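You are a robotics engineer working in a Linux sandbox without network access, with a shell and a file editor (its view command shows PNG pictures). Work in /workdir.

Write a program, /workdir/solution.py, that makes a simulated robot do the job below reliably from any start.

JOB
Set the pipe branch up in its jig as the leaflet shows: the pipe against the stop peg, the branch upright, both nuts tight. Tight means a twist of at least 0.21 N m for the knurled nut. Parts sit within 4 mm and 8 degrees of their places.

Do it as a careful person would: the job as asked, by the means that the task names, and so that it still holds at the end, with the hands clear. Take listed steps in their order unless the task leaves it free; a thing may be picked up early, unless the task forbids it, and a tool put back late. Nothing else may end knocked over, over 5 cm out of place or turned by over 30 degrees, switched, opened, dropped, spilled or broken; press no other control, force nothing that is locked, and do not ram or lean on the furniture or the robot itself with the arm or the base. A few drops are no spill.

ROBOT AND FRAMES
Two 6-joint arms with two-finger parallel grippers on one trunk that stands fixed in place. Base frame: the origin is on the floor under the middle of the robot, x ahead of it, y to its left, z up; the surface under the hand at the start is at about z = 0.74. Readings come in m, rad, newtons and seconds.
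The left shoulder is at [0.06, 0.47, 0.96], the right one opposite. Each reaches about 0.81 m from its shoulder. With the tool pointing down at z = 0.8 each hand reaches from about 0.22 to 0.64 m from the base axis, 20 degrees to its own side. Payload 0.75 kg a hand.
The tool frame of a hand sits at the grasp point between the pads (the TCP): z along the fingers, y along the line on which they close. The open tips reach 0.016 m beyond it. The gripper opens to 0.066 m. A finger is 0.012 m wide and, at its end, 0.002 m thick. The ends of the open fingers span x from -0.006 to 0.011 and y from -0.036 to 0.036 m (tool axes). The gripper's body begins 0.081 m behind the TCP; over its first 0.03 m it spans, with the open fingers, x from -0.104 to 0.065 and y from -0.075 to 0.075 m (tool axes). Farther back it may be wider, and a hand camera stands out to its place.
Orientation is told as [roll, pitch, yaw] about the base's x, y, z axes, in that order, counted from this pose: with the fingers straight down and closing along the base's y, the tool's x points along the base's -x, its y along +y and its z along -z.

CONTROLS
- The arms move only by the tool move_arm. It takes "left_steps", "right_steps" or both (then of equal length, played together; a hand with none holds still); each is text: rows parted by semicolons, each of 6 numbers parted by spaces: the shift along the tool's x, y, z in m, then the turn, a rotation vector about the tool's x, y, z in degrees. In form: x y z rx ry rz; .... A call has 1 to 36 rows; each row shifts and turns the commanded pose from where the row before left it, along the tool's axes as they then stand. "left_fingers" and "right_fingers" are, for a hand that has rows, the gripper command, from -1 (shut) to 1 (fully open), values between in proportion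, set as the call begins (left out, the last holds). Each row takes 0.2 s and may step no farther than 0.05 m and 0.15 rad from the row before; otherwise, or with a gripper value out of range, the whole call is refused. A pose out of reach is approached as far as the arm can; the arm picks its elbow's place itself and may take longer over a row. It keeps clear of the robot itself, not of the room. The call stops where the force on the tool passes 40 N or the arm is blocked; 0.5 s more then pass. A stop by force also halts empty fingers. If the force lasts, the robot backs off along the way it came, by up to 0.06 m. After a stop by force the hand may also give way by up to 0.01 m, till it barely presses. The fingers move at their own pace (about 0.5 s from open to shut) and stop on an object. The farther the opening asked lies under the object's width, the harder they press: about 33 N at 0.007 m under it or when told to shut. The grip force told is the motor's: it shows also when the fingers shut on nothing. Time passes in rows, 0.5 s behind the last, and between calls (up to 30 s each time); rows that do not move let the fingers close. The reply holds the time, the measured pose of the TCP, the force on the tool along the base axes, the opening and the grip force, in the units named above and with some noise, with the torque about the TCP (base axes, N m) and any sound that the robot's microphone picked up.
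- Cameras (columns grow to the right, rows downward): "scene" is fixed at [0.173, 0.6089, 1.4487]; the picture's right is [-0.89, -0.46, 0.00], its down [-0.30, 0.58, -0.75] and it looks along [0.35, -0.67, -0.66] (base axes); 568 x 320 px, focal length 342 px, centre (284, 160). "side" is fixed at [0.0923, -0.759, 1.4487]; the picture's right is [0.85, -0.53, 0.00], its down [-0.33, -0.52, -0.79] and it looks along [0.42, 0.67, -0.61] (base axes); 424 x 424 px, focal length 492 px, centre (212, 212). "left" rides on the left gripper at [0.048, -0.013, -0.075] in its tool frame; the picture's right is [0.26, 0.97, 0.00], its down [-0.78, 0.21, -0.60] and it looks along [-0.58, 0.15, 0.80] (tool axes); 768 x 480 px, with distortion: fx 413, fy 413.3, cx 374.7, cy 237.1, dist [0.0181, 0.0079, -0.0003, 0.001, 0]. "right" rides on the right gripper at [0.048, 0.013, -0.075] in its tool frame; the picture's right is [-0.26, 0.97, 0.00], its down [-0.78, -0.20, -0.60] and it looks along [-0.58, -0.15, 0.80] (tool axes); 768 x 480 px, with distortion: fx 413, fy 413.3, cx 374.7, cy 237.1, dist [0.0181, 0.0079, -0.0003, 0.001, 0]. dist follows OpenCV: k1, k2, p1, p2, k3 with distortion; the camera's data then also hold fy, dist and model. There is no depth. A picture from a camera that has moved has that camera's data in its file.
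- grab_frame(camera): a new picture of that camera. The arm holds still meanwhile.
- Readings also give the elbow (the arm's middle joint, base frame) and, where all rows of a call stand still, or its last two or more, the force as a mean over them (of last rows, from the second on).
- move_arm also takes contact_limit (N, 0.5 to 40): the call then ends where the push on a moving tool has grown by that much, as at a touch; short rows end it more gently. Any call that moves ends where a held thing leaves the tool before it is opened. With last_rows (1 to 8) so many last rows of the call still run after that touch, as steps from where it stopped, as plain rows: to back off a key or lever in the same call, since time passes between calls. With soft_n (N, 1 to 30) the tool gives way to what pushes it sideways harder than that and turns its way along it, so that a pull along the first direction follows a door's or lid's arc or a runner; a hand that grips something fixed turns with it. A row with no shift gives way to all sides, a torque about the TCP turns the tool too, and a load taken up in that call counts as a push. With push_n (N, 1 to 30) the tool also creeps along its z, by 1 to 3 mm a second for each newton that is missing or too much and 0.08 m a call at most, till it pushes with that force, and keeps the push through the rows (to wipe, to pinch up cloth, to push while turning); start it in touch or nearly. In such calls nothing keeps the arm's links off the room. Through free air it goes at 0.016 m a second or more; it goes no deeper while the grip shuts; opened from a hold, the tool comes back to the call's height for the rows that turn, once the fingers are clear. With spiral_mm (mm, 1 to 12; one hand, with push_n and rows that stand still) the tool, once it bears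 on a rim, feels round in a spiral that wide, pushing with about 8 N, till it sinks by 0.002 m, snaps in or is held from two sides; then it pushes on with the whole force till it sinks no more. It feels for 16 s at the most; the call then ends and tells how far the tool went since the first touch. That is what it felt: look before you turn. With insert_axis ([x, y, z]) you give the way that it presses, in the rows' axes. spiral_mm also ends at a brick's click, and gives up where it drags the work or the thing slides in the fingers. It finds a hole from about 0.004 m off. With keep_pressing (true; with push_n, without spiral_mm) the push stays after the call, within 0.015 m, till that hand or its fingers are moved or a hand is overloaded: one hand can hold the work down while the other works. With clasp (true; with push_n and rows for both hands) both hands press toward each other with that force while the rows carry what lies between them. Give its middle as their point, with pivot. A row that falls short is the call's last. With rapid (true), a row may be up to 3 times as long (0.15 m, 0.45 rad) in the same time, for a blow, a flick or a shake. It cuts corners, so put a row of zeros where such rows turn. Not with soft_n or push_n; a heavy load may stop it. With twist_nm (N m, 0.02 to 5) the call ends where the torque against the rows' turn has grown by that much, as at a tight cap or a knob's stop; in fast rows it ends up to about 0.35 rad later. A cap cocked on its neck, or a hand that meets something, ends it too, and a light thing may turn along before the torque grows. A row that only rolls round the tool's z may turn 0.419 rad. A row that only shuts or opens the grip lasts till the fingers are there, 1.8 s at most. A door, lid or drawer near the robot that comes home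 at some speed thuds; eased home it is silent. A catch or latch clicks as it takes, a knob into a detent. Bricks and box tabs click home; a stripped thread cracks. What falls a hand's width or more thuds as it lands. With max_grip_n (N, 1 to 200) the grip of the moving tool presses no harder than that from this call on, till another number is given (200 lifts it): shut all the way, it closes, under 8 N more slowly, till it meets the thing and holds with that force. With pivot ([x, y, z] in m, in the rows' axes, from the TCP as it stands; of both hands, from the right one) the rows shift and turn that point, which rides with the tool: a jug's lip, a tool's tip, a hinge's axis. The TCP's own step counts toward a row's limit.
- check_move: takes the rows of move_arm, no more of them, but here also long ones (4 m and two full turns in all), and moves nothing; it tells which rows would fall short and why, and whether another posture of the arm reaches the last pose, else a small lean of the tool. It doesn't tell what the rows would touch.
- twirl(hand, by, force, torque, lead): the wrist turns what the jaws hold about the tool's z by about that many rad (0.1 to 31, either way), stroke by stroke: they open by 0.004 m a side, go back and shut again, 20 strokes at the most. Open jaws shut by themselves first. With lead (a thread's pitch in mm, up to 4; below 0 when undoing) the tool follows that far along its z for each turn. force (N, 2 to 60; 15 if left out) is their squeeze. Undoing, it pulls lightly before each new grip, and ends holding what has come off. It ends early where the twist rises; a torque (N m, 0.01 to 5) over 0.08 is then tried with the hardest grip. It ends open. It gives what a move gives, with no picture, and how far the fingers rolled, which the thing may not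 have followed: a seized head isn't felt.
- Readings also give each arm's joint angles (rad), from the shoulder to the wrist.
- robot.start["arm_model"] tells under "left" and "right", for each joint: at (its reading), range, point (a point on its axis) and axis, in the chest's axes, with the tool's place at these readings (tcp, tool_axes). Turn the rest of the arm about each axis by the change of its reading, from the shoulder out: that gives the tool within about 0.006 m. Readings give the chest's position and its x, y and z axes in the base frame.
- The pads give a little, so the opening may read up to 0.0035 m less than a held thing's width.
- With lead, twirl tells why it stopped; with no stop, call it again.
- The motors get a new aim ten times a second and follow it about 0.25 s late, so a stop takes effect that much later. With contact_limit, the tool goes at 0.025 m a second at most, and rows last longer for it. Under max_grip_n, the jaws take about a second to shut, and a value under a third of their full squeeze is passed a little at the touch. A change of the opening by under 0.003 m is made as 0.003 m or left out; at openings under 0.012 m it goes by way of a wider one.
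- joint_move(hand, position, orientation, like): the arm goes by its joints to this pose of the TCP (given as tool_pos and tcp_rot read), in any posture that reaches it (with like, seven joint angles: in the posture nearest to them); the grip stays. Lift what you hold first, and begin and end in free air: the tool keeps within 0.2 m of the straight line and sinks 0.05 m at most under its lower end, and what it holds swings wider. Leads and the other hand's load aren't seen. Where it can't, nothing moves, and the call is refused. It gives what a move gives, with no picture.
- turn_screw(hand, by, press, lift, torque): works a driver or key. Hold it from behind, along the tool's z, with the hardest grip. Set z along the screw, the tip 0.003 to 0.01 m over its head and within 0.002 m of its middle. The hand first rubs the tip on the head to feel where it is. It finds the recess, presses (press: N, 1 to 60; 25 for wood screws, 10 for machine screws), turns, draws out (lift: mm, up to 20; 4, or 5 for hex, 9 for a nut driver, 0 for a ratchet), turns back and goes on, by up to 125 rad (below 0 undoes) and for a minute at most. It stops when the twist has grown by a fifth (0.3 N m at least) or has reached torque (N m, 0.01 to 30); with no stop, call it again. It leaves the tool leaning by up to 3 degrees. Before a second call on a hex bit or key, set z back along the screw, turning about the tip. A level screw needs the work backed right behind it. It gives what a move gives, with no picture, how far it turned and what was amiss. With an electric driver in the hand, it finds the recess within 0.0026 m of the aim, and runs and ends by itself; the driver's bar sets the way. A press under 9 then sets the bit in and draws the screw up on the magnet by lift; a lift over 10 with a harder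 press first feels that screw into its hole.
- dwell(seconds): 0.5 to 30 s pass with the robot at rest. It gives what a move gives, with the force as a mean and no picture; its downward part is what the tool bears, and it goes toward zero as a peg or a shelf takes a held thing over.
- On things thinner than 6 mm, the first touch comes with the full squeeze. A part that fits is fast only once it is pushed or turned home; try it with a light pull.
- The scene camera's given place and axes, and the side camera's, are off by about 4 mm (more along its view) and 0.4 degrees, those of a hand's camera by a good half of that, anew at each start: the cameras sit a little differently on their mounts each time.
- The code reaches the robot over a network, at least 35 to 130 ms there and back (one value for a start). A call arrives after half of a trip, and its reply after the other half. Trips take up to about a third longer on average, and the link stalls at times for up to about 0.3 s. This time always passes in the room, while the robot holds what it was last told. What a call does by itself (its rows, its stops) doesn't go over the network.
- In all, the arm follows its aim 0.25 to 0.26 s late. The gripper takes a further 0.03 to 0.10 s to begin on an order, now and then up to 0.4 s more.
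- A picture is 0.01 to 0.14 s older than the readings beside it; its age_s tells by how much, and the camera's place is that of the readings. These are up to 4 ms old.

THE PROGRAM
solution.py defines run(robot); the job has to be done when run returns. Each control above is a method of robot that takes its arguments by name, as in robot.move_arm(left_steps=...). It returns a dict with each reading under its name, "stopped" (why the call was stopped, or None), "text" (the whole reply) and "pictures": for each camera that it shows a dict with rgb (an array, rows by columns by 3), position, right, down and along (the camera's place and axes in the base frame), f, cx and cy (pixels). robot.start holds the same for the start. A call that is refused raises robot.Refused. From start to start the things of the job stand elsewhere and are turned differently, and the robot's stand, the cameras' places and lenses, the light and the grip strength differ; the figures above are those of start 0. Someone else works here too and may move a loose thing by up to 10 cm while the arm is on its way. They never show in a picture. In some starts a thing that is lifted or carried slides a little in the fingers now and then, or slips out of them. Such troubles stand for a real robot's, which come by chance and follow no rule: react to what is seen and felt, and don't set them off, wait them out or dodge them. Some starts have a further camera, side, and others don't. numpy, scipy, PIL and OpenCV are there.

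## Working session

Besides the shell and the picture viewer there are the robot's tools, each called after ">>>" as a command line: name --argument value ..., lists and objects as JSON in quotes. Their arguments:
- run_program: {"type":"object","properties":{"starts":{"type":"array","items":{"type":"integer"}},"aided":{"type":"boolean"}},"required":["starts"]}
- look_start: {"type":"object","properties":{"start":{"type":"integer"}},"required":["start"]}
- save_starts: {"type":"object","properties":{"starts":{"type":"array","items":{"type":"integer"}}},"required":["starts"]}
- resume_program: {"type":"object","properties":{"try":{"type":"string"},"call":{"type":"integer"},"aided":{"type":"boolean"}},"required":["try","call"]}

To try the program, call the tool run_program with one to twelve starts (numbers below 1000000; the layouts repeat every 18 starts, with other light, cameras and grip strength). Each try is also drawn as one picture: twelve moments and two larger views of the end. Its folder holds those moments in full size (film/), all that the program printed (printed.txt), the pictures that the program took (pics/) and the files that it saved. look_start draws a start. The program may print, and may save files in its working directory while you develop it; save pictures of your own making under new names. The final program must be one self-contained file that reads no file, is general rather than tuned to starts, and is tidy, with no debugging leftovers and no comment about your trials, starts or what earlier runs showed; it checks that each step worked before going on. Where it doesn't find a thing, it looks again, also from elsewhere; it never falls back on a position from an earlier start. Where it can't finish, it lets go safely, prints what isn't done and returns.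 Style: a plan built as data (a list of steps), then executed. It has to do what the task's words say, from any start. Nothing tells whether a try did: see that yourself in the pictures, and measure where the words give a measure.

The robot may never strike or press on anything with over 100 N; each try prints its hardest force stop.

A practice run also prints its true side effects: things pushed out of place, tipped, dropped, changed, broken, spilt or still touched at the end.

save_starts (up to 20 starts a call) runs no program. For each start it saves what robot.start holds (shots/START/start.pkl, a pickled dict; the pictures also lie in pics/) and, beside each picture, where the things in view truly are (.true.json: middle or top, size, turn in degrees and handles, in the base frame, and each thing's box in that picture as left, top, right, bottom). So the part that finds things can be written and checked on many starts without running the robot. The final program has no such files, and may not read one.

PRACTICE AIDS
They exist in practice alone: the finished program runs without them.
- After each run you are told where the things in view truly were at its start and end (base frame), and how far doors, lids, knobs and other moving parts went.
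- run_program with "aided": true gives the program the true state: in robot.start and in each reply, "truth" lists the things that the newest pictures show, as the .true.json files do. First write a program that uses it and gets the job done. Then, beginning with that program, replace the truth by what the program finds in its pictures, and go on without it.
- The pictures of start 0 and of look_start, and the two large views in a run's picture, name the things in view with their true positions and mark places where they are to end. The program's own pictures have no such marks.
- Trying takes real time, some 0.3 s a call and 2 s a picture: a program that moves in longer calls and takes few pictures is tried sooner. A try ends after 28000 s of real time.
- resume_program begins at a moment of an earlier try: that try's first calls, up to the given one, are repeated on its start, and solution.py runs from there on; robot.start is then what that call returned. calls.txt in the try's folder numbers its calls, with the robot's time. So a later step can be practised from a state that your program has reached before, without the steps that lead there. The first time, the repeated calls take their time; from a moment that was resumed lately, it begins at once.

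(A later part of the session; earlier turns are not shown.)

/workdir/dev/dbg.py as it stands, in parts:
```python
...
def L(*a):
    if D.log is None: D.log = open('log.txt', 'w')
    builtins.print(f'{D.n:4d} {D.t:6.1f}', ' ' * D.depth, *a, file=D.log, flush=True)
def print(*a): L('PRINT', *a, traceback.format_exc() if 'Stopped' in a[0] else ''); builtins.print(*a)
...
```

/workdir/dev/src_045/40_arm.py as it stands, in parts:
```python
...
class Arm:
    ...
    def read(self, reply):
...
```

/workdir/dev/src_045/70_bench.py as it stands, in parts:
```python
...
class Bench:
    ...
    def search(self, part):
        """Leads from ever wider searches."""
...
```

```bash
cd /workdir; cat dev/t43.py; cat dev/t44.py; cat dev/t45.py; cat dev/t42.py; cat dev/dbg.py; ls runs | tail -20
```

```text
"""t43.py RUNPREFIX… : sinks per step"""
import re,sys,glob
for pre in sys.argv[1:]:
  for d in sorted(glob.glob('/workdir/runs/'+pre+'*')):
    t=open(d+'/log.txt').read();o={}
    for k,body in re.findall(r'STEP (\d+) (.*?)(?======|$)',t,re.S):
        o[int(k)]=o.get(int(k),0)+sum(len(re.findall('SUNK',x)) for x in re.findall(r'INSERT(.*?)(?:LET_GO|FREE_HAND)',body,re.S))
    print(d.split('/')[-1][:3],d.split('start')[-1],' '.join(str(o.get(k,'-')) for k in range(11)),end=' | ')
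"""t44.py RUNPREFIX… : branch landings"""
import re,sys,glob,numpy as np
def v(s): return np.array(s.split(),float)
R=[]
for pre in sys.argv[1:]:
  for d in sorted(glob.glob('/workdir/runs/'+pre+'*')):
    t=open(d+'/log.txt').read();body=t[t.rindex('STEP 9'):].split('STEP 10')[0];sad=None;crept=None;L=body.splitlines();first=True
    for i,l in enumerate(L):
        m=re.search(r'SEEN saddle True \[(.*?)\]',l)
        if m: sad=v(m.group(1))[:2]
        m=re.search(r'PLAN (\w+)',l)
        if m: arm=m.group(1)
        m=re.search(r'SUNK \[(.*?)\]',l)
        if m and sad is not None:
            s=v(m.group(1));ld=[x for x in L[:i] if ' load ' in x][-1]
            at=v(re.search(r'load \w+ \[(.*?)\]',ld).group(1))
            if s[2]>12 and s[2]<15:
                T=v(re.search(r'truth [a-z ]*\[(.*?)\]',ld).group(1))[:2]
                sg=np.array([1,-1 if arm=='left' else 1])
                R.append((*(s[:2]*sg),*((at[:2]-s[:2]-sad)*sg),*((at[:2]-sad)*sg),*((T-at[:2])*sg)))
R=np.array(R);np.set_printoptions(precision=1,suppress=True,linewidth=160)
print(len(R),'misses; (x, outward y): landing-goal, goal-saddle, landing-saddle, truth-est');print(R.mean(0));print(R.std(0));print(np.sort(np.hypot(R[:,4],R[:,5])));print(np.sort(np.hypot(R[:,0],R[:,1])))
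"""t45.py RUNPREFIX… : misses of saddle and flange, as (x, outward y, height)"""
import re,sys,glob,numpy as np
for k,low in ((4,4),(10,5)):
  o=[]
  for pre in sys.argv[1:]:
    for d in sorted(glob.glob('/workdir/runs/'+pre+'*')):
      t=open(d+'/log.txt').read()
      if 'STEP %d '%k not in t: continue
      body=t[t.rindex('STEP %d '%k):].split('=====')[0]
      for arm,b in re.findall(r'PLAN (\w+) final(.*?)(?=PLAN|$)',body,re.S):
        for s in re.findall(r'SUNK \[(.*?)\]',b.split('FREE_HAND')[0]):
            s=np.array(s.split(),float)*[1,-1 if arm=='left' else 1,1]
            if s[2]>low: o.append('%.1f,%.1f,%.0f'%tuple(s))
  print(k,' | '.join(o))
"""t42.py RUNPREFIX… : plumbing outcomes"""
import re,sys,glob,numpy as np
def v(s): return np.array(s.split(),float)
def f(a): return '(%s)'%','.join('%.1f'%x for x in a)
for pre in sys.argv[2:]:
  for d in sorted(glob.glob('/workdir/runs/'+pre+'*')):
    L=open(d+'/log.txt').read().splitlines();o=[];step=None
    for i,l in enumerate(L):
        m=re.search(r'STEP (\d+)',l)
        if m: step=m.group(1)
        if l.rstrip().endswith('PLUMB') and step in sys.argv[1].split(','):
            load=[x for x in L[i-8:i] if ' load ' in x][-1]
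            a=v(re.search(r'load \w+ \[(.*?)\]',load).group(1))[:2]
            j=next(k for k in range(i,len(L)) if 'LET_GO' in L[k])
            n=sum('inch' in x for x in L[i:j])
            k=next(k for k in range(j,len(L)) if ' fingers ' in L[k])
            h0=v(re.search(r'\[(.*?)\]',[x for x in L[:k] if 'inch' in x][-1]).group(1));h1=v(re.search(r'\[(.*?)\]',L[k]).group(1))
            s=next((x for x in L[k:] if 'SITS' in x),None)
            e=v(re.search(r'SITS \w+ \[(.*?)\]',s).group(1))[:2];t=re.search(r'truth [a-z ]*\[(.*?)\]',s)
            o.append('%s n%d spring%s > %s T%s'%(f(a),n,f((h1-h0)[:2]),f(e),'(%d,%d)'%tuple(v(t.group(1))[:2].round()) if t else ''))
    print(d.split('start')[-1],' | '.join(o))
# ---- development harness: logging, checkpoints, resume
import pickle, sys, time, types, traceback, os, io, builtins
np.set_printoptions(precision=1, suppress=True, linewidth=200)
class D: limit = 1e9; n = 0; t = 0; log = None; marks = []; truth = []; depth = 0; fitter = None; t0 = time.time(); reply = None
def L(*a):
    if D.log is None: D.log = open('log.txt', 'w')
    builtins.print(f'{D.n:4d} {D.t:6.1f}', ' ' * D.depth, *a, file=D.log, flush=True)
def print(*a): L('PRINT', *a, traceback.format_exc() if 'Stopped' in a[0] else ''); builtins.print(*a)
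class Budget(BaseException): pass
class Rob:
    def __init__(s, r): s.r = r; s.start = r.start; s.Refused = r.Refused
    def __getattr__(s, name):
        f = getattr(s.r, name)
        def call(**k):
            D.n += 1
            if D.n > D.limit: raise Budget
            out = f(**k); D.t = out.get('time', D.t); D.reply = out
            if name == 'grab_frame': D.truth = out.get('truth') or []; out['pictures'][k['camera']]['n'] = D.n
            if out.get('stopped'): L('STOPPED', out['stopped'])
            if 'sound' in out.get('text', ''): L('SOUND', [l for l in out['text'].splitlines() if 'sound' in l])
            return out
        return call
def P(a): return f'{a[:3,3]*1e3} h{heading(a)/DEG:.1f} l{lean(a)/DEG:.1f}'
def H(a): return f'{carry(a,PINCH[:3,3])*1e3} tilt{180-lean(a)/DEG:.0f} roll{np.arcsin(a[2,1])/DEG:.0f}'
def wrapm(cls, name, after=None, before=None):
    f = getattr(cls, name)
    def g(self, *a, **k):
        if before:
            m = before(self, *a, **k)
            if m: L(m)
        D.depth += 1
        try: out = f(self, *a, **k)
        except Trouble as e: L(f'!! {name}: {e}'); raise
        finally: D.depth -= 1
        if after:
            m = after(self, out, *a, **k)
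            if m: L(m)
        return out
    setattr(cls, name, g)
_vi = View.__init__
def vi(self, arm, data): _vi(self, arm, data); self.n = data.get('n')
View.__init__ = vi
def mark(view, shape, f, label, screens=()):
    back = inverse(view.camera)
    px = trace(view.picture, shape, f.at, [(o, back @ a) for o, a in screens]).pixels
    D.marks.append((view.n, view.arm.name, label, f.support, f.count, px.astype(np.float32), f.at, view.camera, view.opening, view.arm.mount.value))
    return f'[{view.n}] {label} {f.support:.2f}({f.count}) step {f.step[:3]*1e3} {f.step[3:]/DEG}'
wrapm(View, 'check_jig', lambda v, f, screens=(), tries=1: mark(v, JIG, f, 'jig', screens))
def cp(v, f, part, screens=(), tries=1):
    sd = np.sqrt(np.diag(v.arm.belief.cov[part.guess.index, part.guess.index]))
    return mark(v, part.kind.shape, f, part.kind.name, screens) + f' -> {P(part.at)} sd {sd[:3]*1e3} {sd[3:]/DEG}' + (T(part) if part.kind is NUT else '')
wrapm(View, 'check_part', cp)
wrapm(View, 'check_mount', lambda v, f: None if f.good else f'mount {f.support:.2f}')
wrapm(View, 'discover_jig', lambda v, f, s: f'discover {f.support:.2f}')
def A(arm): return f'{H(arm.hand)} lag {arm.lag*1e3} F {arm.force} w {arm.opening*1e3:.1f}'
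def I(v): return ' '.join('%.0f' % x for x in v * 1e3)
_inch = Arm.inch
def inch(a, turns):
    q = a.joints; _inch(a, turns); L(f'inch ({I(turns)})>({I(a.joints - q)}) {A(a)}')
Arm.inch = inch
wrapm(Arm, 'hover', lambda a, o, g, h, *r: f'hover {h*1e3:.0f} over {H(g)} -> {A(a)} miss {I(a.joints_for(g) - a.dip(h) - a.joints)}')
wrapm(Arm, 'circle', lambda a, o, hand, axis, f, l, fi, *r, **k: f'NUT circle {f/DEG:.0f}->{l/DEG:.0f} at {heading(a.hand @ inverse(hand))/DEG:.1f} Mz {a.moment[2]:.2f} {o} {A(a)}')
wrapm(Arm, 'stir', lambda a, o, k, r: f'stir {r*1e3:.1f} -> {A(a)}')
wrapm(Arm, 'glide', lambda a, o, *g, **k: f'glide to {H(g[0])} -> {A(a)}')
wrapm(Arm, 'set_fingers', lambda a, o, w: f'fingers {w} grip {D.reply[a.name+"_finger_force"]} -> {A(a)}')
wrapm(Arm, 'creep', lambda a, o, g, key, *r, **k: 'crept %.1f %.1f' % tuple(1e3 * x for x in a.miss(g, key)[:2]))
wrapm(Bench, 'go', lambda b, o, arm, g, *r: f'go {arm.name} {H(g)} -> {A(arm)} q {arm.joints/DEG}')
wrapm(Bench, 'inspect', lambda b, o, part, lead: f'inspected {bool(o)} {P(part.at)} ' + T(part), lambda b, part, lead: f'inspect {part.kind.name} {P(lead)}')
wrapm(Bench, 'credible', lambda b, o, part, views, edges: f'credible {o} edges {edges:.2f}')
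wrapm(Bench, 'survey', lambda b, o, *r: f'surveyed base {P(inverse(b.base.value))} offs {[a.offsets.value/DEG for a in b.arms]}', lambda b, *r: 'survey')
wrapm(Fitter, 'choose', lambda b, o, *r: f'PLAN {o.arm.name} {"final" if o.final else "relay"}{o.end.sweep or ""} c{o.cost:.1f} w{o.width*1e3:.0f} {H(r[0].at@o.grip)} > {H(o.goal@o.grip)} goal {P(o.goal)}' if o else 'PLAN none')
for _n in ('pick', 'bring', 'let_go', 'set_down', 'insert', 'free_hand', 'plumb', 'screw', 'screw_on', 'swivel'):
    wrapm(Fitter, _n, None, lambda b, *r, _n=_n, **k: _n.upper())
wrapm(Fitter, 'sink', lambda b, o, arm, goal, *r, **k: f'SUNK {(arm.load.at-goal)[:3,3]*1e3} Fz {arm.force[2]}', lambda b, *r, **k: 'SINK')
wrapm(Fitter, 'sees_load', lambda b, o, arm, *r: f'load {o} {P(arm.load.at)} ' + T(arm.load))
wrapm(Fitter, 'sits', lambda b, o, part, step: f'SITS {o} {P(part.at)} ' + T(part))
wrapm(Fitter, 'seen_in_place', lambda b, o, step, *r: f'SEEN {step.name} {o} {P(b.parts[step.name].at)} ' + T(b.parts[step.name]))
wrapm(Fitter, 'review', lambda b, o: f'REVIEW {o} ' + ' '.join('%.1f/%.1f' % (p.kind.misfit(p.at, b.steps[n].place)[0]*1e3, p.kind.misfit(p.at, b.steps[n].place)[1]/DEG) for n, p in b.parts.items() if p in b.fitted))
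OX = {0:(0,0),1:(5,0),2:(5,5),3:(5,5),4:(5,10),5:(5,10),6:(5,5),7:(0,0),8:(5,5),9:(5,5),10:(5,5),11:(5,5),12:(0,5),13:(0,0),14:(0,0),15:(0,-5),16:(0,0),17:(0,10)}
def T(part):
    if not D.truth: return ''
    o = inverse(D.fitter.base.value)[:3, 3]
    origin = np.array([0.471 + 0.05 * round((o[0] - 0.471) / 0.05), -0.06 + 0.05 * round((o[1] + 0.06) / 0.05), 0.74])
    mid = carry(part.at, part.kind.shape.middle)
    t = min(D.truth, key=lambda t: np.linalg.norm(t['centre'] - origin - mid))
    return f"| truth {t['name']} {(t['centre']-origin)*1e3} err {(mid-t['centre']+origin)*1e3} yaw {t['yaw']} tilt {t['tilt']}"
KINDS = {k.name: k for k in (VEE, PEG, PIPE, SADDLE, STRAP, NUT, BRANCH, FLANGE)}
class Pk(pickle.Pickler):
    def persistent_id(s, o):
        if isinstance(o, Rob): return 'robot'
        if isinstance(o, Kind): return o.name
    def reducer_override(s, o):
        if isinstance(o, Picture):
            d = {k: v for k, v in o.__dict__.items() if k not in ('slopes', 'colours', 'rgb', 'open_view')}
            return repic, (d, cv2.imencode('.png', o.rgb)[1], cv2.imencode('.png', o.open_view)[1])
        return NotImplemented
def repic(d, rgb, ov):
    p = Picture(dict(rgb=cv2.imdecode(rgb, -1), f=1, cx=0, cy=0, right=[1,0,0], down=[0,1,0], along=[0,0,1], position=[0,0,0]))
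    p.__dict__.update(d); p.open_view = cv2.imdecode(ov, -1); return p
class Unpk(pickle.Unpickler):
    def persistent_load(s, k): return s.robot if k == 'robot' else KINDS[k]
    def find_class(s, m, n): return globals()[n] if n in globals() and not m.startswith(('numpy', 'builtins', 'scipy')) else super().find_class(m, n)
D.leads = []
_send = Arm.send
def send(self, path, fingers=None, **o):
    before = self.joints.copy(); out = _send(self, path, fingers, **o)
    D.leads.append((D.n, self.name, sys._getframe(2).f_code.co_name, before, np.array(path), self.joints.copy(), self.command, self.force, self.moment, self.load.kind.name if self.load else None))
    return out
Arm.send = send
wrapm(Arm, 'settle', lambda a, o: f'settle -> {A(a)}')
def checkpoint(fitter, k):
    pickle.dump(D.leads, open('leads.pkl', 'wb'))
    m = types.ModuleType(__name__); m.__dict__.update(globals()); sys.modules[__name__] = m
    with open(f'state{k}.pkl', 'wb') as f: Pk(f).dump((fitter, k, D.n))
    pickle.dump(D.marks, open('marks.pkl', 'wb'))
def restore(path, robot):
    u = Unpk(open(path, 'rb')); u.robot = robot; return u.load()
RESUME = None; BUDGET = 450; UPTO = 99; EXTRA = None
_do = Fitter.do
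class Enough(BaseException): pass
def do(self, step, early=False):
    k = [s.name for s in PLAN].index(step.name)
    D.fitter = self
    if k >= UPTO and not early: raise Enough
    if not early: checkpoint(self, k)
    D.limit = D.n + BUDGET
    L(f'===== STEP {k} {step.name} (real {time.time()-D.t0:.0f} s, cpu {time.process_time():.0f} s)')
    try: _do(self, step, early)
    finally: D.limit = D.n + 40
Fitter.do = do
_run = run
def run(robot):
    robot = Rob(robot)
    try:
        if RESUME:
            fitter, k, D.n = restore(RESUME, robot); D.fitter = fitter
            if EXTRA: EXTRA(fitter)
            else:
                fitter.steps = {s.name: s for s in PLAN}
                for step in PLAN[k:]: fitter.do(step)
                fitter.review(); fitter.withdraw()
        else: _run(robot)
        L('END')
    except Enough: L('ENOUGH'); checkpoint(D.fitter, UPTO)
    except (Exception, Budget) as e:
        L('CRASH', traceback.format_exc()); builtins.print('crash', repr(e))
    pickle.dump(D.marks, open('marks.pkl', 'wb')); pickle.dump(D.leads, open('leads.pkl', 'wb'))
    L(f'real {time.time()-D.t0:.0f} s, cpu {time.process_time():.0f} s')

DROP = ()
D.dropped = set()
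_pick = Fitter.pick
def pick(self, part, transfer):
    _pick(self, part, transfer)
    if part not in D.dropped and part.kind.name in DROP:
        D.dropped.add(part); arm = transfer.arm
        rng = np.random.default_rng(int(abs(arm.joints.sum()) * 1e5))
        harsh = rng.uniform() ** 1.5
        for _ in range(30):
            goal = shift(*-0.03 * harsh * unit(arm.outwards(arm.hand[:3, 3])) + 0.07 * harsh * UP) @ arm.hand @ turn(rng.normal(size=3) * (0.05 if part.kind is PIPE else 0.1 + 0.2 * harsh))
            if arm.room(goal) > 0.05: break
        else: goal = shift(z=0.03) @ arm.hand
        arm.glide(goal); arm.set_fingers(WIDEST); L('SOUND DROPPED at', P(part.at))
        raise Trouble('dropped on purpose')
Fitter.pick = pick
043_start126
043_start130
043_start131
043_start134
043_start143
044_start100
044_start110
044_start111
044_start114
044_start131
044_start134
044_start143
045_start110
045_start111
045_start118
045_start131
045_start134
045_start143
045_start61
045_start63
```

```bash
cd /workdir; export OMP_NUM_THREADS=1; python dev/t43.py 043 045; python dev/t44.py 2>&1 | tail -60
```

```text
043 118 1 1 1 1 1 1 1 1 1 7 2 | 043 120 1 1 1 1 2 1 1 1 1 16 1 | 043 123 1 1 1 1 1 1 1 1 1 1 1 | 043 126 1 1 1 1 1 1 1 1 1 2 1 | 043 130 1 1 1 1 1 1 1 1 1 1 1 | 043 131 1 1 1 1 5 1 1 1 1 6 1 | 043 134 1 1 1 1 1 1 1 1 1 6 1 | 043 143 1 1 1 1 1 1 1 1 1 1 1 | 045 110 1 1 1 1 1 1 1 1 1 2 1 | 045 111 1 1 1 1 1 1 1 1 1 1 1 | 045 118 1 1 1 1 1 1 1 1 1 8 4 | 045 131 1 1 1 1 3 1 1 1 1 4 1 | 045 134 1 1 1 1 1 1 1 1 1 2 1 | 045 143 1 1 1 1 1 1 1 1 1 1 1 | 045 61 1 1 1 1 1 1 2 1 1 1 1 | 045 63 1 1 1 1 1 1 1 1 1 2 1 | /workdir/dev/t44.py:22: RuntimeWarning: Mean of empty slice.
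  print(len(R),'misses; (x, outward y): landing-goal, goal-saddle, landing-saddle, truth-est');print(R.mean(0));print(R.std(0));print(np.sort(np.hypot(R[:,4],R[:,5])));print(np.sort(np.hypot(R[:,0],R[:,1])))
numpy/_core/_methods.py:144: RuntimeWarning: invalid value encountered in scalar divide
  ret = ret.dtype.type(ret / rcount)
numpy/_core/_methods.py:222: RuntimeWarning: Degrees of freedom <= 0 for slice
  ret = _var(a, axis=axis, dtype=dtype, out=out, ddof=ddof,
numpy/_core/_methods.py:180: RuntimeWarning: invalid value encountered in divide
  arrmean = um.true_divide(arrmean, div, out=arrmean,
numpy/_core/_methods.py:214: RuntimeWarning: invalid value encountered in scalar divide
  ret = ret.dtype.type(ret / rcount)
0 misses; (x, outward y): landing-goal, goal-saddle, landing-saddle, truth-est
nan
nan
Traceback (most recent call last):
  File "/workdir/dev/t44.py", line 22, in <module>
    print(len(R),'misses; (x, outward y): landing-goal, goal-saddle, landing-saddle, truth-est');print(R.mean(0));print(R.std(0));print(np.sort(np.hypot(R[:,4],R[:,5])));print(np.sort(np.hypot(R[:,0],R[:,1])))
                                                                                                                                                         ~^^^^^
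IndexError: too many indices for array: array is 1-dimensional, but 2 were indexed
```

```bash
cd /workdir; export OMP_NUM_THREADS=1; python dev/t44.py 043 045; python dev/t45.py 043 044 045; cat dev/s.sh; dev/s.sh 045_start118 9 | cut -c1-220 | head -120
```

```text
45 misses; (x, outward y): landing-goal, goal-saddle, landing-saddle, truth-est
[1.2 1.4 0.  0.9 1.3 2.2 0.1 0. ]
[0.9 0.8 1.  0.7 1.3 0.9 0.4 0.4]
[1.2 1.3 1.5 1.6 1.7 1.7 1.8 1.8 2.1 2.2 2.3 2.3 2.3 2.4 2.4 2.4 2.5 2.5 2.6 2.6 2.6 2.7 2.8 2.8 2.8 2.8 2.9 2.9 3.  3.  3.  3.1 3.5 3.6 3.6 3.8 3.8 4.  4.2
 4.2 4.3 4.4 4.5 4.5 4.7]
[0.6 0.8 0.9 0.9 1.1 1.3 1.4 1.4 1.6 1.6 1.6 1.7 1.7 1.7 1.7 1.8 1.8 1.9 1.9 1.9 1.9 2.  2.  2.  2.1 2.2 2.2 2.3 2.3 2.4 2.4 2.5 2.5 2.5 2.6 2.6 2.6 2.7 2.8
 2.8 3.  3.  3.1 3.3 3.5]
4 -1.5,2.5,8 | -0.2,2.5,8 | 0.6,2.2,8 | 1.0,2.0,8 | 0.8,0.9,8 | -0.4,1.9,8 | 0.8,1.5,8 | 2.3,2.2,8 | 0.5,1.1,8 | 0.3,1.0,8 | -0.5,1.9,8 | 0.7,1.8,8
10 0.1,1.5,12 | 1.4,1.0,12 | 1.1,0.7,12 | 1.5,0.7,12
#!/bin/bash
# s.sh RUNGLOB [first step] : key lines of logs
for d in /workdir/runs/$1*; do echo "#### $(basename $d)"; sed -n "/STEP ${2:-}/,\$p" $d/log.txt | grep -E 'STEP|PLAN|!!|SUNK|SITS|SEEN .* False|CRASH|SOUND|inspected False|PRINT|Error|END|ENOUGH|survey$|REVIEW|SCREW_ON' | sed -E 's/ +/ /g; s/\[ /[/g; s/^ ?([0-9]+) [0-9.]+ /\1 /; s/ goal .*//; s/ \(real.*//; s/===== //; s/\| truth [a-z ]*/T/; s/ err \[[^]]*\]//; s/; the commanded.*//' | awk '{if($2=="!!"){if($1==p)next;p=$1} print}' | cut -c1-130; tail -1 $d/log.txt; done
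#### 045_start118
925 STEP 9 branch pipe
933 PLAN left final c1.9 w21 [135.5 171.7 39.8] tilt37 roll-0 > [0.9 -0. 127.3] tilt38 roll0
957 SUNK [0.7 -0.6 13.8] Fz 5.7
980 SUNK [1.4 -1.3 13.8] Fz 5.7
996 SUNK [0.2 -1.1 13.9] Fz 6.9
1012 SUNK [1.9 0.2 13.8] Fz 5.7
1030 SUNK [2.1 -1.4 13.8] Fz 5.9
1047 SUNK [2.1 -1.2 13.8] Fz 6.0
1049 !! insert: the branch pipe does not go into its place
1056 !! bring: the branch pipe is not to be seen in the fingers
1058 !! go: the left arm was stopped: stopped in row 1 (left hand): the held thing left the tool
1069 PLAN left final c2.0 w21 [137.3 173.7 39.6] tilt30 roll0 > [0.9 -0.1 127.3] tilt30 roll0
1092 SUNK [0.9 -2. 14.5] Fz 6.3
1120 SUNK [1.4 -0.8 0.9] Fz 6.3
1139 SITS True [0. -0.4 88.3] h-60.3 l0.1 T[0. -0. 117.] yaw 94.0 tilt 0
1139 STEP 10 flange
1147 PLAN left final c2.5 w58 [-43.1 267.2 13.3] tilt30 roll0 > [1. 0.3 148.3] tilt30 roll0
1171 SUNK [1.4 -1. 11.9] Fz 6.9
1190 SUNK [1.1 -0.7 11.9] Fz 6.3
1204 SUNK [1.5 -0.7 12.2] Fz 7.9
1220 SUNK [1.1 -1.2 -0.5] Fz 5.8
1233 SITS True [-0.1 -0.2 135.5] h89.8 l0.1 T[0. -0. 144.] yaw 90.0 tilt 0
1237 SEEN stop peg False [0.2 -128.7 3.1] h30.0 l0.5 T[0. -128. 33.] yaw -34.0 tilt 0
1242 REVIEW [] 0.8/0.6 0.6/0.5 1.0/0.6 0.4/0.5 1.5/2.1 0.9/1.4 0.9/0.8 0.9/0.8 0.7/0.3 1.0/0.4 0.5/0.2
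1244 PRINT The pipe branch is set up in its jig. 
1244 END
1244 2510.1  real 2484 s, cpu 335 s
```

```bash
cd /workdir; diff dev/src_040/90_run.py src/90_run.py; diff dev/src_040/80_work.py src/80_work.py | head -120; grep -n "PIPE = \|SADDLE = \|BRANCH = " -A6 src/20_things.py
```

```text
7c7
< PIPE_Y = -1.1       # the middle of the pipe when its end bears on the peg
---
> PIPE_Y = -0.6       # the middle of the pipe when its end bears on the peg
25,26c25,27
<     Step("pipe", PIPE, at_mm(0, PIPE_Y, PIPE_AXIS) @ rot_z(90 * DEG), aside=(0, 5, 0), play=2, finish="plumb"),
<     Step("saddle", SADDLE, at_mm(0, PIPE_Y, SADDLE_FOOT) @ rot_z(90 * DEG), 8.2, on="pipe"),
---
>     Step("pipe", PIPE, at_mm(0, PIPE_Y, PIPE_AXIS) @ rot_z(90 * DEG), aside=(0, 5, 0), berth=6, play=2,
>          finish="slide"),
>     Step("saddle", SADDLE, at_mm(0, PIPE_Y, SADDLE_FOOT) @ rot_z(90 * DEG), 8.2, on="pipe", finish="slide"),
19a20
>     berth: float = 0        # the further room that the hand should leave round the jig there, in mm
71a73,74
>         if step.berth:
>             seen = seen.plus(Ground(self.jig.wider(step.berth * MM) + step.berth * MM))
256,261c259,265
<     def plumb(self, part, step, transfer):
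<         """Slides the load that has landed, and with it the loose parts under it, into the line of its place."""
<         self.ease(transfer.arm)
<         for _ in range(9):
<             aside = (step.place - part.at)[:3, 3] * [1, 1, 0]
<             if np.linalg.norm(aside) < 0.9 * MM:
---
>     def steer(self, arm, place, least, most, pushes):
>         """Pushes the load that has landed, and the loose parts under it, till it is seen within bounds of a place."""
>         self.ease(arm)
>         for _ in range(pushes):
>             off = (arm.load.at - place)[:2, 3] / MM
>             way = np.r_[np.clip(off, least, most) - off, 0]
>             if not way.any():
264c268,277
<                 transfer.arm.push(part.guess.value[:3, 3], 0.7 * unit(aside) * min(np.linalg.norm(aside), 2 * MM))
---
>                 arm.push(arm.load.guess.value[:3, 3], unit(way) * min(0.6 + 0.7 * np.linalg.norm(way), 1.4) * MM)
>             self.sees_load(arm)
> 
>     def plumb(self, part, step, transfer):
>         """Sets the branch upright over its place."""
>         self.steer(transfer.arm, step.place, (-0.5, -0.6), (0.5, 0.6), 9)
> 
>     def slide(self, part, step, transfer):
>         """Slides the pipe along its vees till it bears on the peg, held itself or by the saddle that engages it."""
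>         self.steer(transfer.arm, step.place, (-np.inf, -1.5), (np.inf, 0.2), 18)
325a339,341
>         if part.kind is SADDLE:
>             self.belief.fade(part.guess, 1, doubt(0, [0, 0, 10]))
>             return self.seen_in_place(step, self.side_views(part))
139:PIPE = Kind("pipe", pipe_shape(), "grey", 0.68, 0.52, turns(2), [UPRIGHT],
140-            across([(0, 0, 0), (12, 0, 1), (-12, 0, 1)], 42, range(0, 180, 10), rot_x), ROLLS)
141:SADDLE = Kind("saddle", saddle_shape(), "dark", 0.6, 0.1, turns(2), [UPRIGHT, ON_SIDE, ON_HEAD],
142-              across([(0, 18.5, 0), (0, 22.5, 0.5)], 34, range(0, 180, 15)), turns(12)[:6])
143-STRAP = Kind("strap", strap_shape(), "dark", 0.7, 0.14, turns(1), [UPRIGHT],
144-             across([(x, z, ((x - 2.5) / 16) ** 2 + (z - 8) / 3) for x in (-22, -8, 8, 22) for z in (8, 9.5, 11)],
145-                    22, (0, 180)), turns(2))
146-NUT = Kind("nut", nut_shape(), "brass", 0.6, 0.06, turns(24), [UPRIGHT, ON_HEAD, ON_SIDE],
147-           across([(0, 11, 0.3), (0, 13, 0), (0, 4.8, 3)], 30))
148:BRANCH = Kind("branch pipe", branch_shape(), "dark", 0.55, 0.07, turns(24), [UPRIGHT, ON_SIDE],
149-              across([(0, 40, 0), (0, 50, 0.3), (0, 55, 1.5), (2, 40, 3), (-2, 40, 3)], 21) + endwise(0, 30, 60))
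150-FLANGE = Kind("flange", flange_shape(), "light", 0.65, 0.2, turns(4), [UPRIGHT, ON_HEAD, ON_SIDE],
151-              across([(0, 13, 0), (0, 15, 0.4), (0, 6.8, 3)], 58, range(0, 90, 15)), turns(24)[:6])
```

```bash
cd /workdir; for d in dev/src_0*; do echo $d; grep -h -A1 "mouth = " $d/80_work.py; grep -h "PIPE_Y =\|Step(\"saddle\|Step(\"branch" $d/90_run.py; done; grep -n "def pipe_shape" -A16 src/20_things.py; grep -n "^def carry" -A6 src/*.py
```

```text
dev/src_028
        mouth = step.place[:3, 3] + step.entry * MM * UP
        moved = carry(self.parts[step.on].at @ inverse(self.steps[step.on].place), mouth * UP)
    Step("saddle", SADDLE, at_mm(0, -0.5, SADDLE_FOOT) @ rot_z(90 * DEG)),
    Step("branch pipe", BRANCH, at_mm(0, -0.5, BRANCH_FOOT), 12.6, on="saddle", finish="plumb"),
dev/src_029
        mouth = step.place[:3, 3] + step.entry * MM * UP
        moved = carry(self.parts[step.on].at @ inverse(self.steps[step.on].place), mouth * UP)
    Step("saddle", SADDLE, at_mm(0, -0.5, SADDLE_FOOT) @ rot_z(90 * DEG), 9, on="pipe"),
    Step("branch pipe", BRANCH, at_mm(0, -0.5, BRANCH_FOOT), 13.6, on="saddle", finish="plumb"),
dev/src_034
        mouth = step.place[:3, 3] + step.entry * MM * UP
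        moved = carry(self.parts[step.on].at @ inverse(self.steps[step.on].place), mouth * UP)
    Step("saddle", SADDLE, at_mm(0, -0.5, SADDLE_FOOT) @ rot_z(90 * DEG), 8.2, on="pipe"),
    Step("branch pipe", BRANCH, at_mm(0, -0.5, BRANCH_FOOT), 13.6, on="saddle", finish="plumb"),
dev/src_036
        mouth = step.place[:3, 3] + step.entry * MM * UP
        moved = carry(self.parts[step.on].at @ inverse(self.steps[step.on].place), mouth * UP)
PIPE_Y = -1.1       # the middle of the pipe when its end bears on the peg
    Step("saddle", SADDLE, at_mm(0, PIPE_Y, SADDLE_FOOT) @ rot_z(90 * DEG), 8.2, on="pipe"),
    Step("branch pipe", BRANCH, at_mm(0, PIPE_Y, BRANCH_FOOT), 13.6, on="saddle", finish="plumb"),
dev/src_036pre
        mouth = step.place[:3, 3] + step.entry * MM * UP
        moved = carry(self.parts[step.on].at @ inverse(self.steps[step.on].place), mouth * UP)
PIPE_Y = -1.1       # the middle of the pipe when its end bears on the peg
    Step("saddle", SADDLE, at_mm(0, PIPE_Y, SADDLE_FOOT) @ rot_z(90 * DEG), 8.2, on="pipe"),
    Step("branch pipe", BRANCH, at_mm(0, PIPE_Y, BRANCH_FOOT), 13.6, on="saddle", finish="plumb"),
dev/src_037
        mouth = step.place[:3, 3] + step.entry * MM * UP
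        moved = carry(self.parts[step.on].at @ inverse(self.steps[step.on].place), mouth * UP)
PIPE_Y = -1.1       # the middle of the pipe when its end bears on the peg
    Step("saddle", SADDLE, at_mm(0, PIPE_Y, SADDLE_FOOT) @ rot_z(90 * DEG), 8.2, on="pipe"),
    Step("branch pipe", BRANCH, at_mm(0, PIPE_Y, BRANCH_FOOT), 13.6, on="saddle", finish="plumb"),
dev/src_038
        mouth = step.place[:3, 3] + step.entry * MM * UP
        moved = carry(self.parts[step.on].at @ inverse(self.steps[step.on].place), mouth * UP)
PIPE_Y = -1.1       # the middle of the pipe when its end bears on the peg
    Step("saddle", SADDLE, at_mm(0, PIPE_Y, SADDLE_FOOT) @ rot_z(90 * DEG), 8.2, on="pipe"),
    Step("branch pipe", BRANCH, at_mm(0, PIPE_Y, BRANCH_FOOT), 13.6, on="saddle", finish="plumb"),
dev/src_039
        mouth = step.place[:3, 3] + step.entry * MM * UP
        moved = carry(self.parts[step.on].at @ inverse(self.steps[step.on].place), mouth * UP)
PIPE_Y = -1.1       # the middle of the pipe when its end bears on the peg
    Step("saddle", SADDLE, at_mm(0, PIPE_Y, SADDLE_FOOT) @ rot_z(90 * DEG), 8.2, on="pipe"),
    Step("branch pipe", BRANCH, at_mm(0, PIPE_Y, BRANCH_FOOT), 13.6, on="saddle", finish="plumb"),
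dev/src_040
        mouth = step.place[:3, 3] + step.entry * MM * UP
        moved = carry(self.parts[step.on].at @ inverse(self.steps[step.on].place), mouth * UP)
PIPE_Y = -1.1       # the middle of the pipe when its end bears on the peg
    Step("saddle", SADDLE, at_mm(0, PIPE_Y, SADDLE_FOOT) @ rot_z(90 * DEG), 8.2, on="pipe"),
    Step("branch pipe", BRANCH, at_mm(0, PIPE_Y, BRANCH_FOOT), 13.6, on="saddle", finish="plumb"),
dev/src_043
        mouth = step.place[:3, 3] + step.entry * MM * UP
        moved = carry(self.parts[step.on].at @ inverse(self.steps[step.on].place), mouth * UP)
PIPE_Y = -1.1       # the middle of the pipe when its end bears on the peg
    Step("saddle", SADDLE, at_mm(0, PIPE_Y, SADDLE_FOOT) @ rot_z(90 * DEG), 8.2, on="pipe", finish="plumb"),
    Step("branch pipe", BRANCH, at_mm(0, PIPE_Y, BRANCH_FOOT), 13.6, on="saddle", finish="plumb"),
dev/src_045
        mouth = step.place[:3, 3] + step.entry * MM * UP
        moved = carry(self.parts[step.on].at @ inverse(self.steps[step.on].place), mouth * UP)
PIPE_Y = -0.6       # the middle of the pipe when its end bears on the peg
    Step("saddle", SADDLE, at_mm(0, PIPE_Y, SADDLE_FOOT) @ rot_z(90 * DEG), 8.2, on="pipe", finish="slide"),
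    Step("branch pipe", BRANCH, at_mm(0, PIPE_Y, BRANCH_FOOT), 13.6, on="saddle", finish="plumb"),
55:def pipe_shape():
56-    mouths = [ring_points(19 * MM, end * 120 * MM) for end in (-1, 1)]
57-    curves = [(carry(ALONG_X, p), carry(ALONG_X, t)) for p, t in mouths] + PIPE_HOLE.creases
58-    return Shape([rod(PIPE_RADIUS, -120, 120, ALONG_X)], curves=curves)
59-
60-
61-def saddle_shape():
62-    profile = [(7.9, 0), (16.9, 0), (16.9, 29.3), (16.2, 30), (11.55, 30), (10.85, 29.3), (10.85, 16.3), (7.9, 16.3)]
63-    mouth = rod(21.6, -20, 20, at_mm(z=-13.75) @ ALONG_X, rings=[])
64-    return Shape([Lathe(profile, rings=[2, 5, 7])], [mouth], [cut_curve(16.9, 21.8, -13.75)])
65-
66-
67-def flange_shape():
68-    profile = [(10.9, 0), (16, 0), (16, 8), (28.85, 8), (28.85, 18), (7.8, 18), (7.8, 12), (10.9, 12)]
69-    return Shape([Lathe(profile)], [rod(2.8, 8, 18, rot_z(a * DEG) @ at_mm(22.25)) for a in (45, 135, 225, 315)])
70-
71-
src/00_head.py:64:def carry(a, points):
src/00_head.py-65-    return np.asarray(points, float) @ a[:3, :3].T + a[:3, 3]
src/00_head.py-66-
src/00_head.py-67-
src/00_head.py-68-def nudge(step):
src/00_head.py-69-    """The pose of a small step: three shifts, then a rotation vector."""
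src/00_head.py-70-    return shift(*step[:3]) @ turn(step[3:])
```

```bash
cd /workdir; export OMP_NUM_THREADS=1; cat > dev/t46.py <<'EOF'
"""t46.py RUNPREFIX… : branch first landings, by arm"""
import re,sys,glob,numpy as np
def v(s): return np.array(s.split(),float)
for pre in sys.argv[1:]:
  for d in sorted(glob.glob('/workdir/runs/'+pre+'*')):
    try: t=open(d+'/log.txt').read()
    except OSError: continue
    if 'STEP 9' not in t: continue
    body=t[t.rindex('STEP 9'):].split('STEP 10')[0];sad=None;L=body.splitlines();o=[];ins=False
    for i,l in enumerate(L):
        m=re.search(r'SEEN saddle True \[(.*?)\]',l)
        if m: sad=v(m.group(1))[:2]
        m=re.search(r'PLAN (\w+)',l)
        if m: arm=m.group(1)
        if 'INSERT' in l: ins=True; o.append(arm[0].upper())
        if 'LET_GO' in l or 'FREE_HAND' in l: ins=False
        m=re.search(r'SUNK \[(.*?)\]',l)
        if m and ins and sad is not None:
            s=v(m.group(1));ld=[x for x in L[:i] if ' load ' in x][-1]
            at=v(re.search(r'load \w+ \[(.*?)\]',ld).group(1))
            o.append('%s(%.1f,%.1f)'%('+' if s[2]<6 else '-',*(at[:2]-sad)))
    print(d.split('/')[-1],' '.join(o))
EOF
python dev/t46.py 037 038 039 043 045
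```

```text
037_start43 
037_start46 L +(0.9,-0.1)
037_start47 R +(2.0,-0.8)
037_start48 L +(2.9,-0.6)
038_start38 L -(1.2,-2.9) +(2.4,-2.3)
038_start42 L +(0.4,-1.1)
038_start44 L -(-0.6,-2.1) +(2.3,-1.0)
038_start45 L +(0.6,-0.2)
038_start50 L +(2.1,-1.2)
038_start51 R -(1.6,-1.7) -(2.6,0.2) -(2.4,-1.2) -(2.3,-3.1) -(2.6,0.0) +(1.1,-0.7)
038_start52 L -(0.2,-1.7) -(0.1,-2.8) -(1.0,-1.8) +(0.5,-2.1)
038_start53 L +(2.3,-1.8)
038_start54 L +(0.7,-1.9)
039_start55 L -(0.7,-1.6) +(3.2,-0.8)
039_start56 L +(2.0,-1.9)
039_start57 L L -(2.2,1.0) +(4.6,-0.4)
039_start58 L +(-1.5,-1.6)
039_start59 L +(1.8,-1.6)
039_start60 L -(0.3,-2.3) -(0.8,-3.2) +(3.2,-3.8)
039_start61 R +(2.4,-0.7)
039_start62 L -(0.6,-3.1) -(1.5,-2.5) -(2.3,-4.3) +(0.6,-2.7)
039_start63 L +(0.0,-1.9)
043_start118 L -(1.0,-2.4) -(0.2,-3.0) -(2.3,-1.9) -(1.4,-1.6) -(2.6,-2.8) -(-1.0,-1.5) L +(0.9,-2.4)
043_start120 L -(1.5,-3.5) -(-0.3,-2.9) -(1.8,-3.9) -(0.2,-2.7) -(1.7,-4.2) -(-1.6,-1.7) L -(-0.1,-2.8) -(2.3,-3.5) -(1.5,-2.4) -(-0.6,-2.3) -(2.7,-3.6) -(-1.8,-1.4) L -(1.4,-2.2) -(0.3,-2.4) -(1.3,-3.2) +(1.4,-3.6)
043_start123 R +(3.1,-0.7)
043_start126 L -(2.8,0.6) +(0.9,-1.3)
043_start130 L +(0.4,-1.8)
043_start131 L -(1.1,-1.3) -(0.7,-2.7) -(3.3,-1.4) -(0.9,-1.3) -(3.3,-2.6) +(0.6,-1.0)
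043_start134 L -(1.5,-2.7) -(0.2,-2.5) -(1.2,-2.5) -(1.3,-1.1) -(3.4,-2.1) +(1.0,-3.3)
043_start143 L +(0.4,-1.4)
045_start110 L -(0.4,-1.8) +(2.3,-1.5)
045_start111 L +(1.1,-1.1)
045_start118 L -(0.7,-1.3) -(1.4,-1.9) -(0.8,-2.2) -(1.2,0.0) -(3.3,-2.9) -(0.8,-1.0) L -(0.1,-2.5) +(1.0,-1.2)
045_start131 L -(2.5,-0.8) -(3.9,-2.7) -(2.4,-2.7) +(1.9,-1.8)
045_start134 L -(2.1,-2.1) +(1.7,-3.5)
045_start143 L +(1.8,-0.8)
045_start61 R +(1.9,0.6)
045_start63 L -(0.8,-2.0) +(2.9,-1.8)
```

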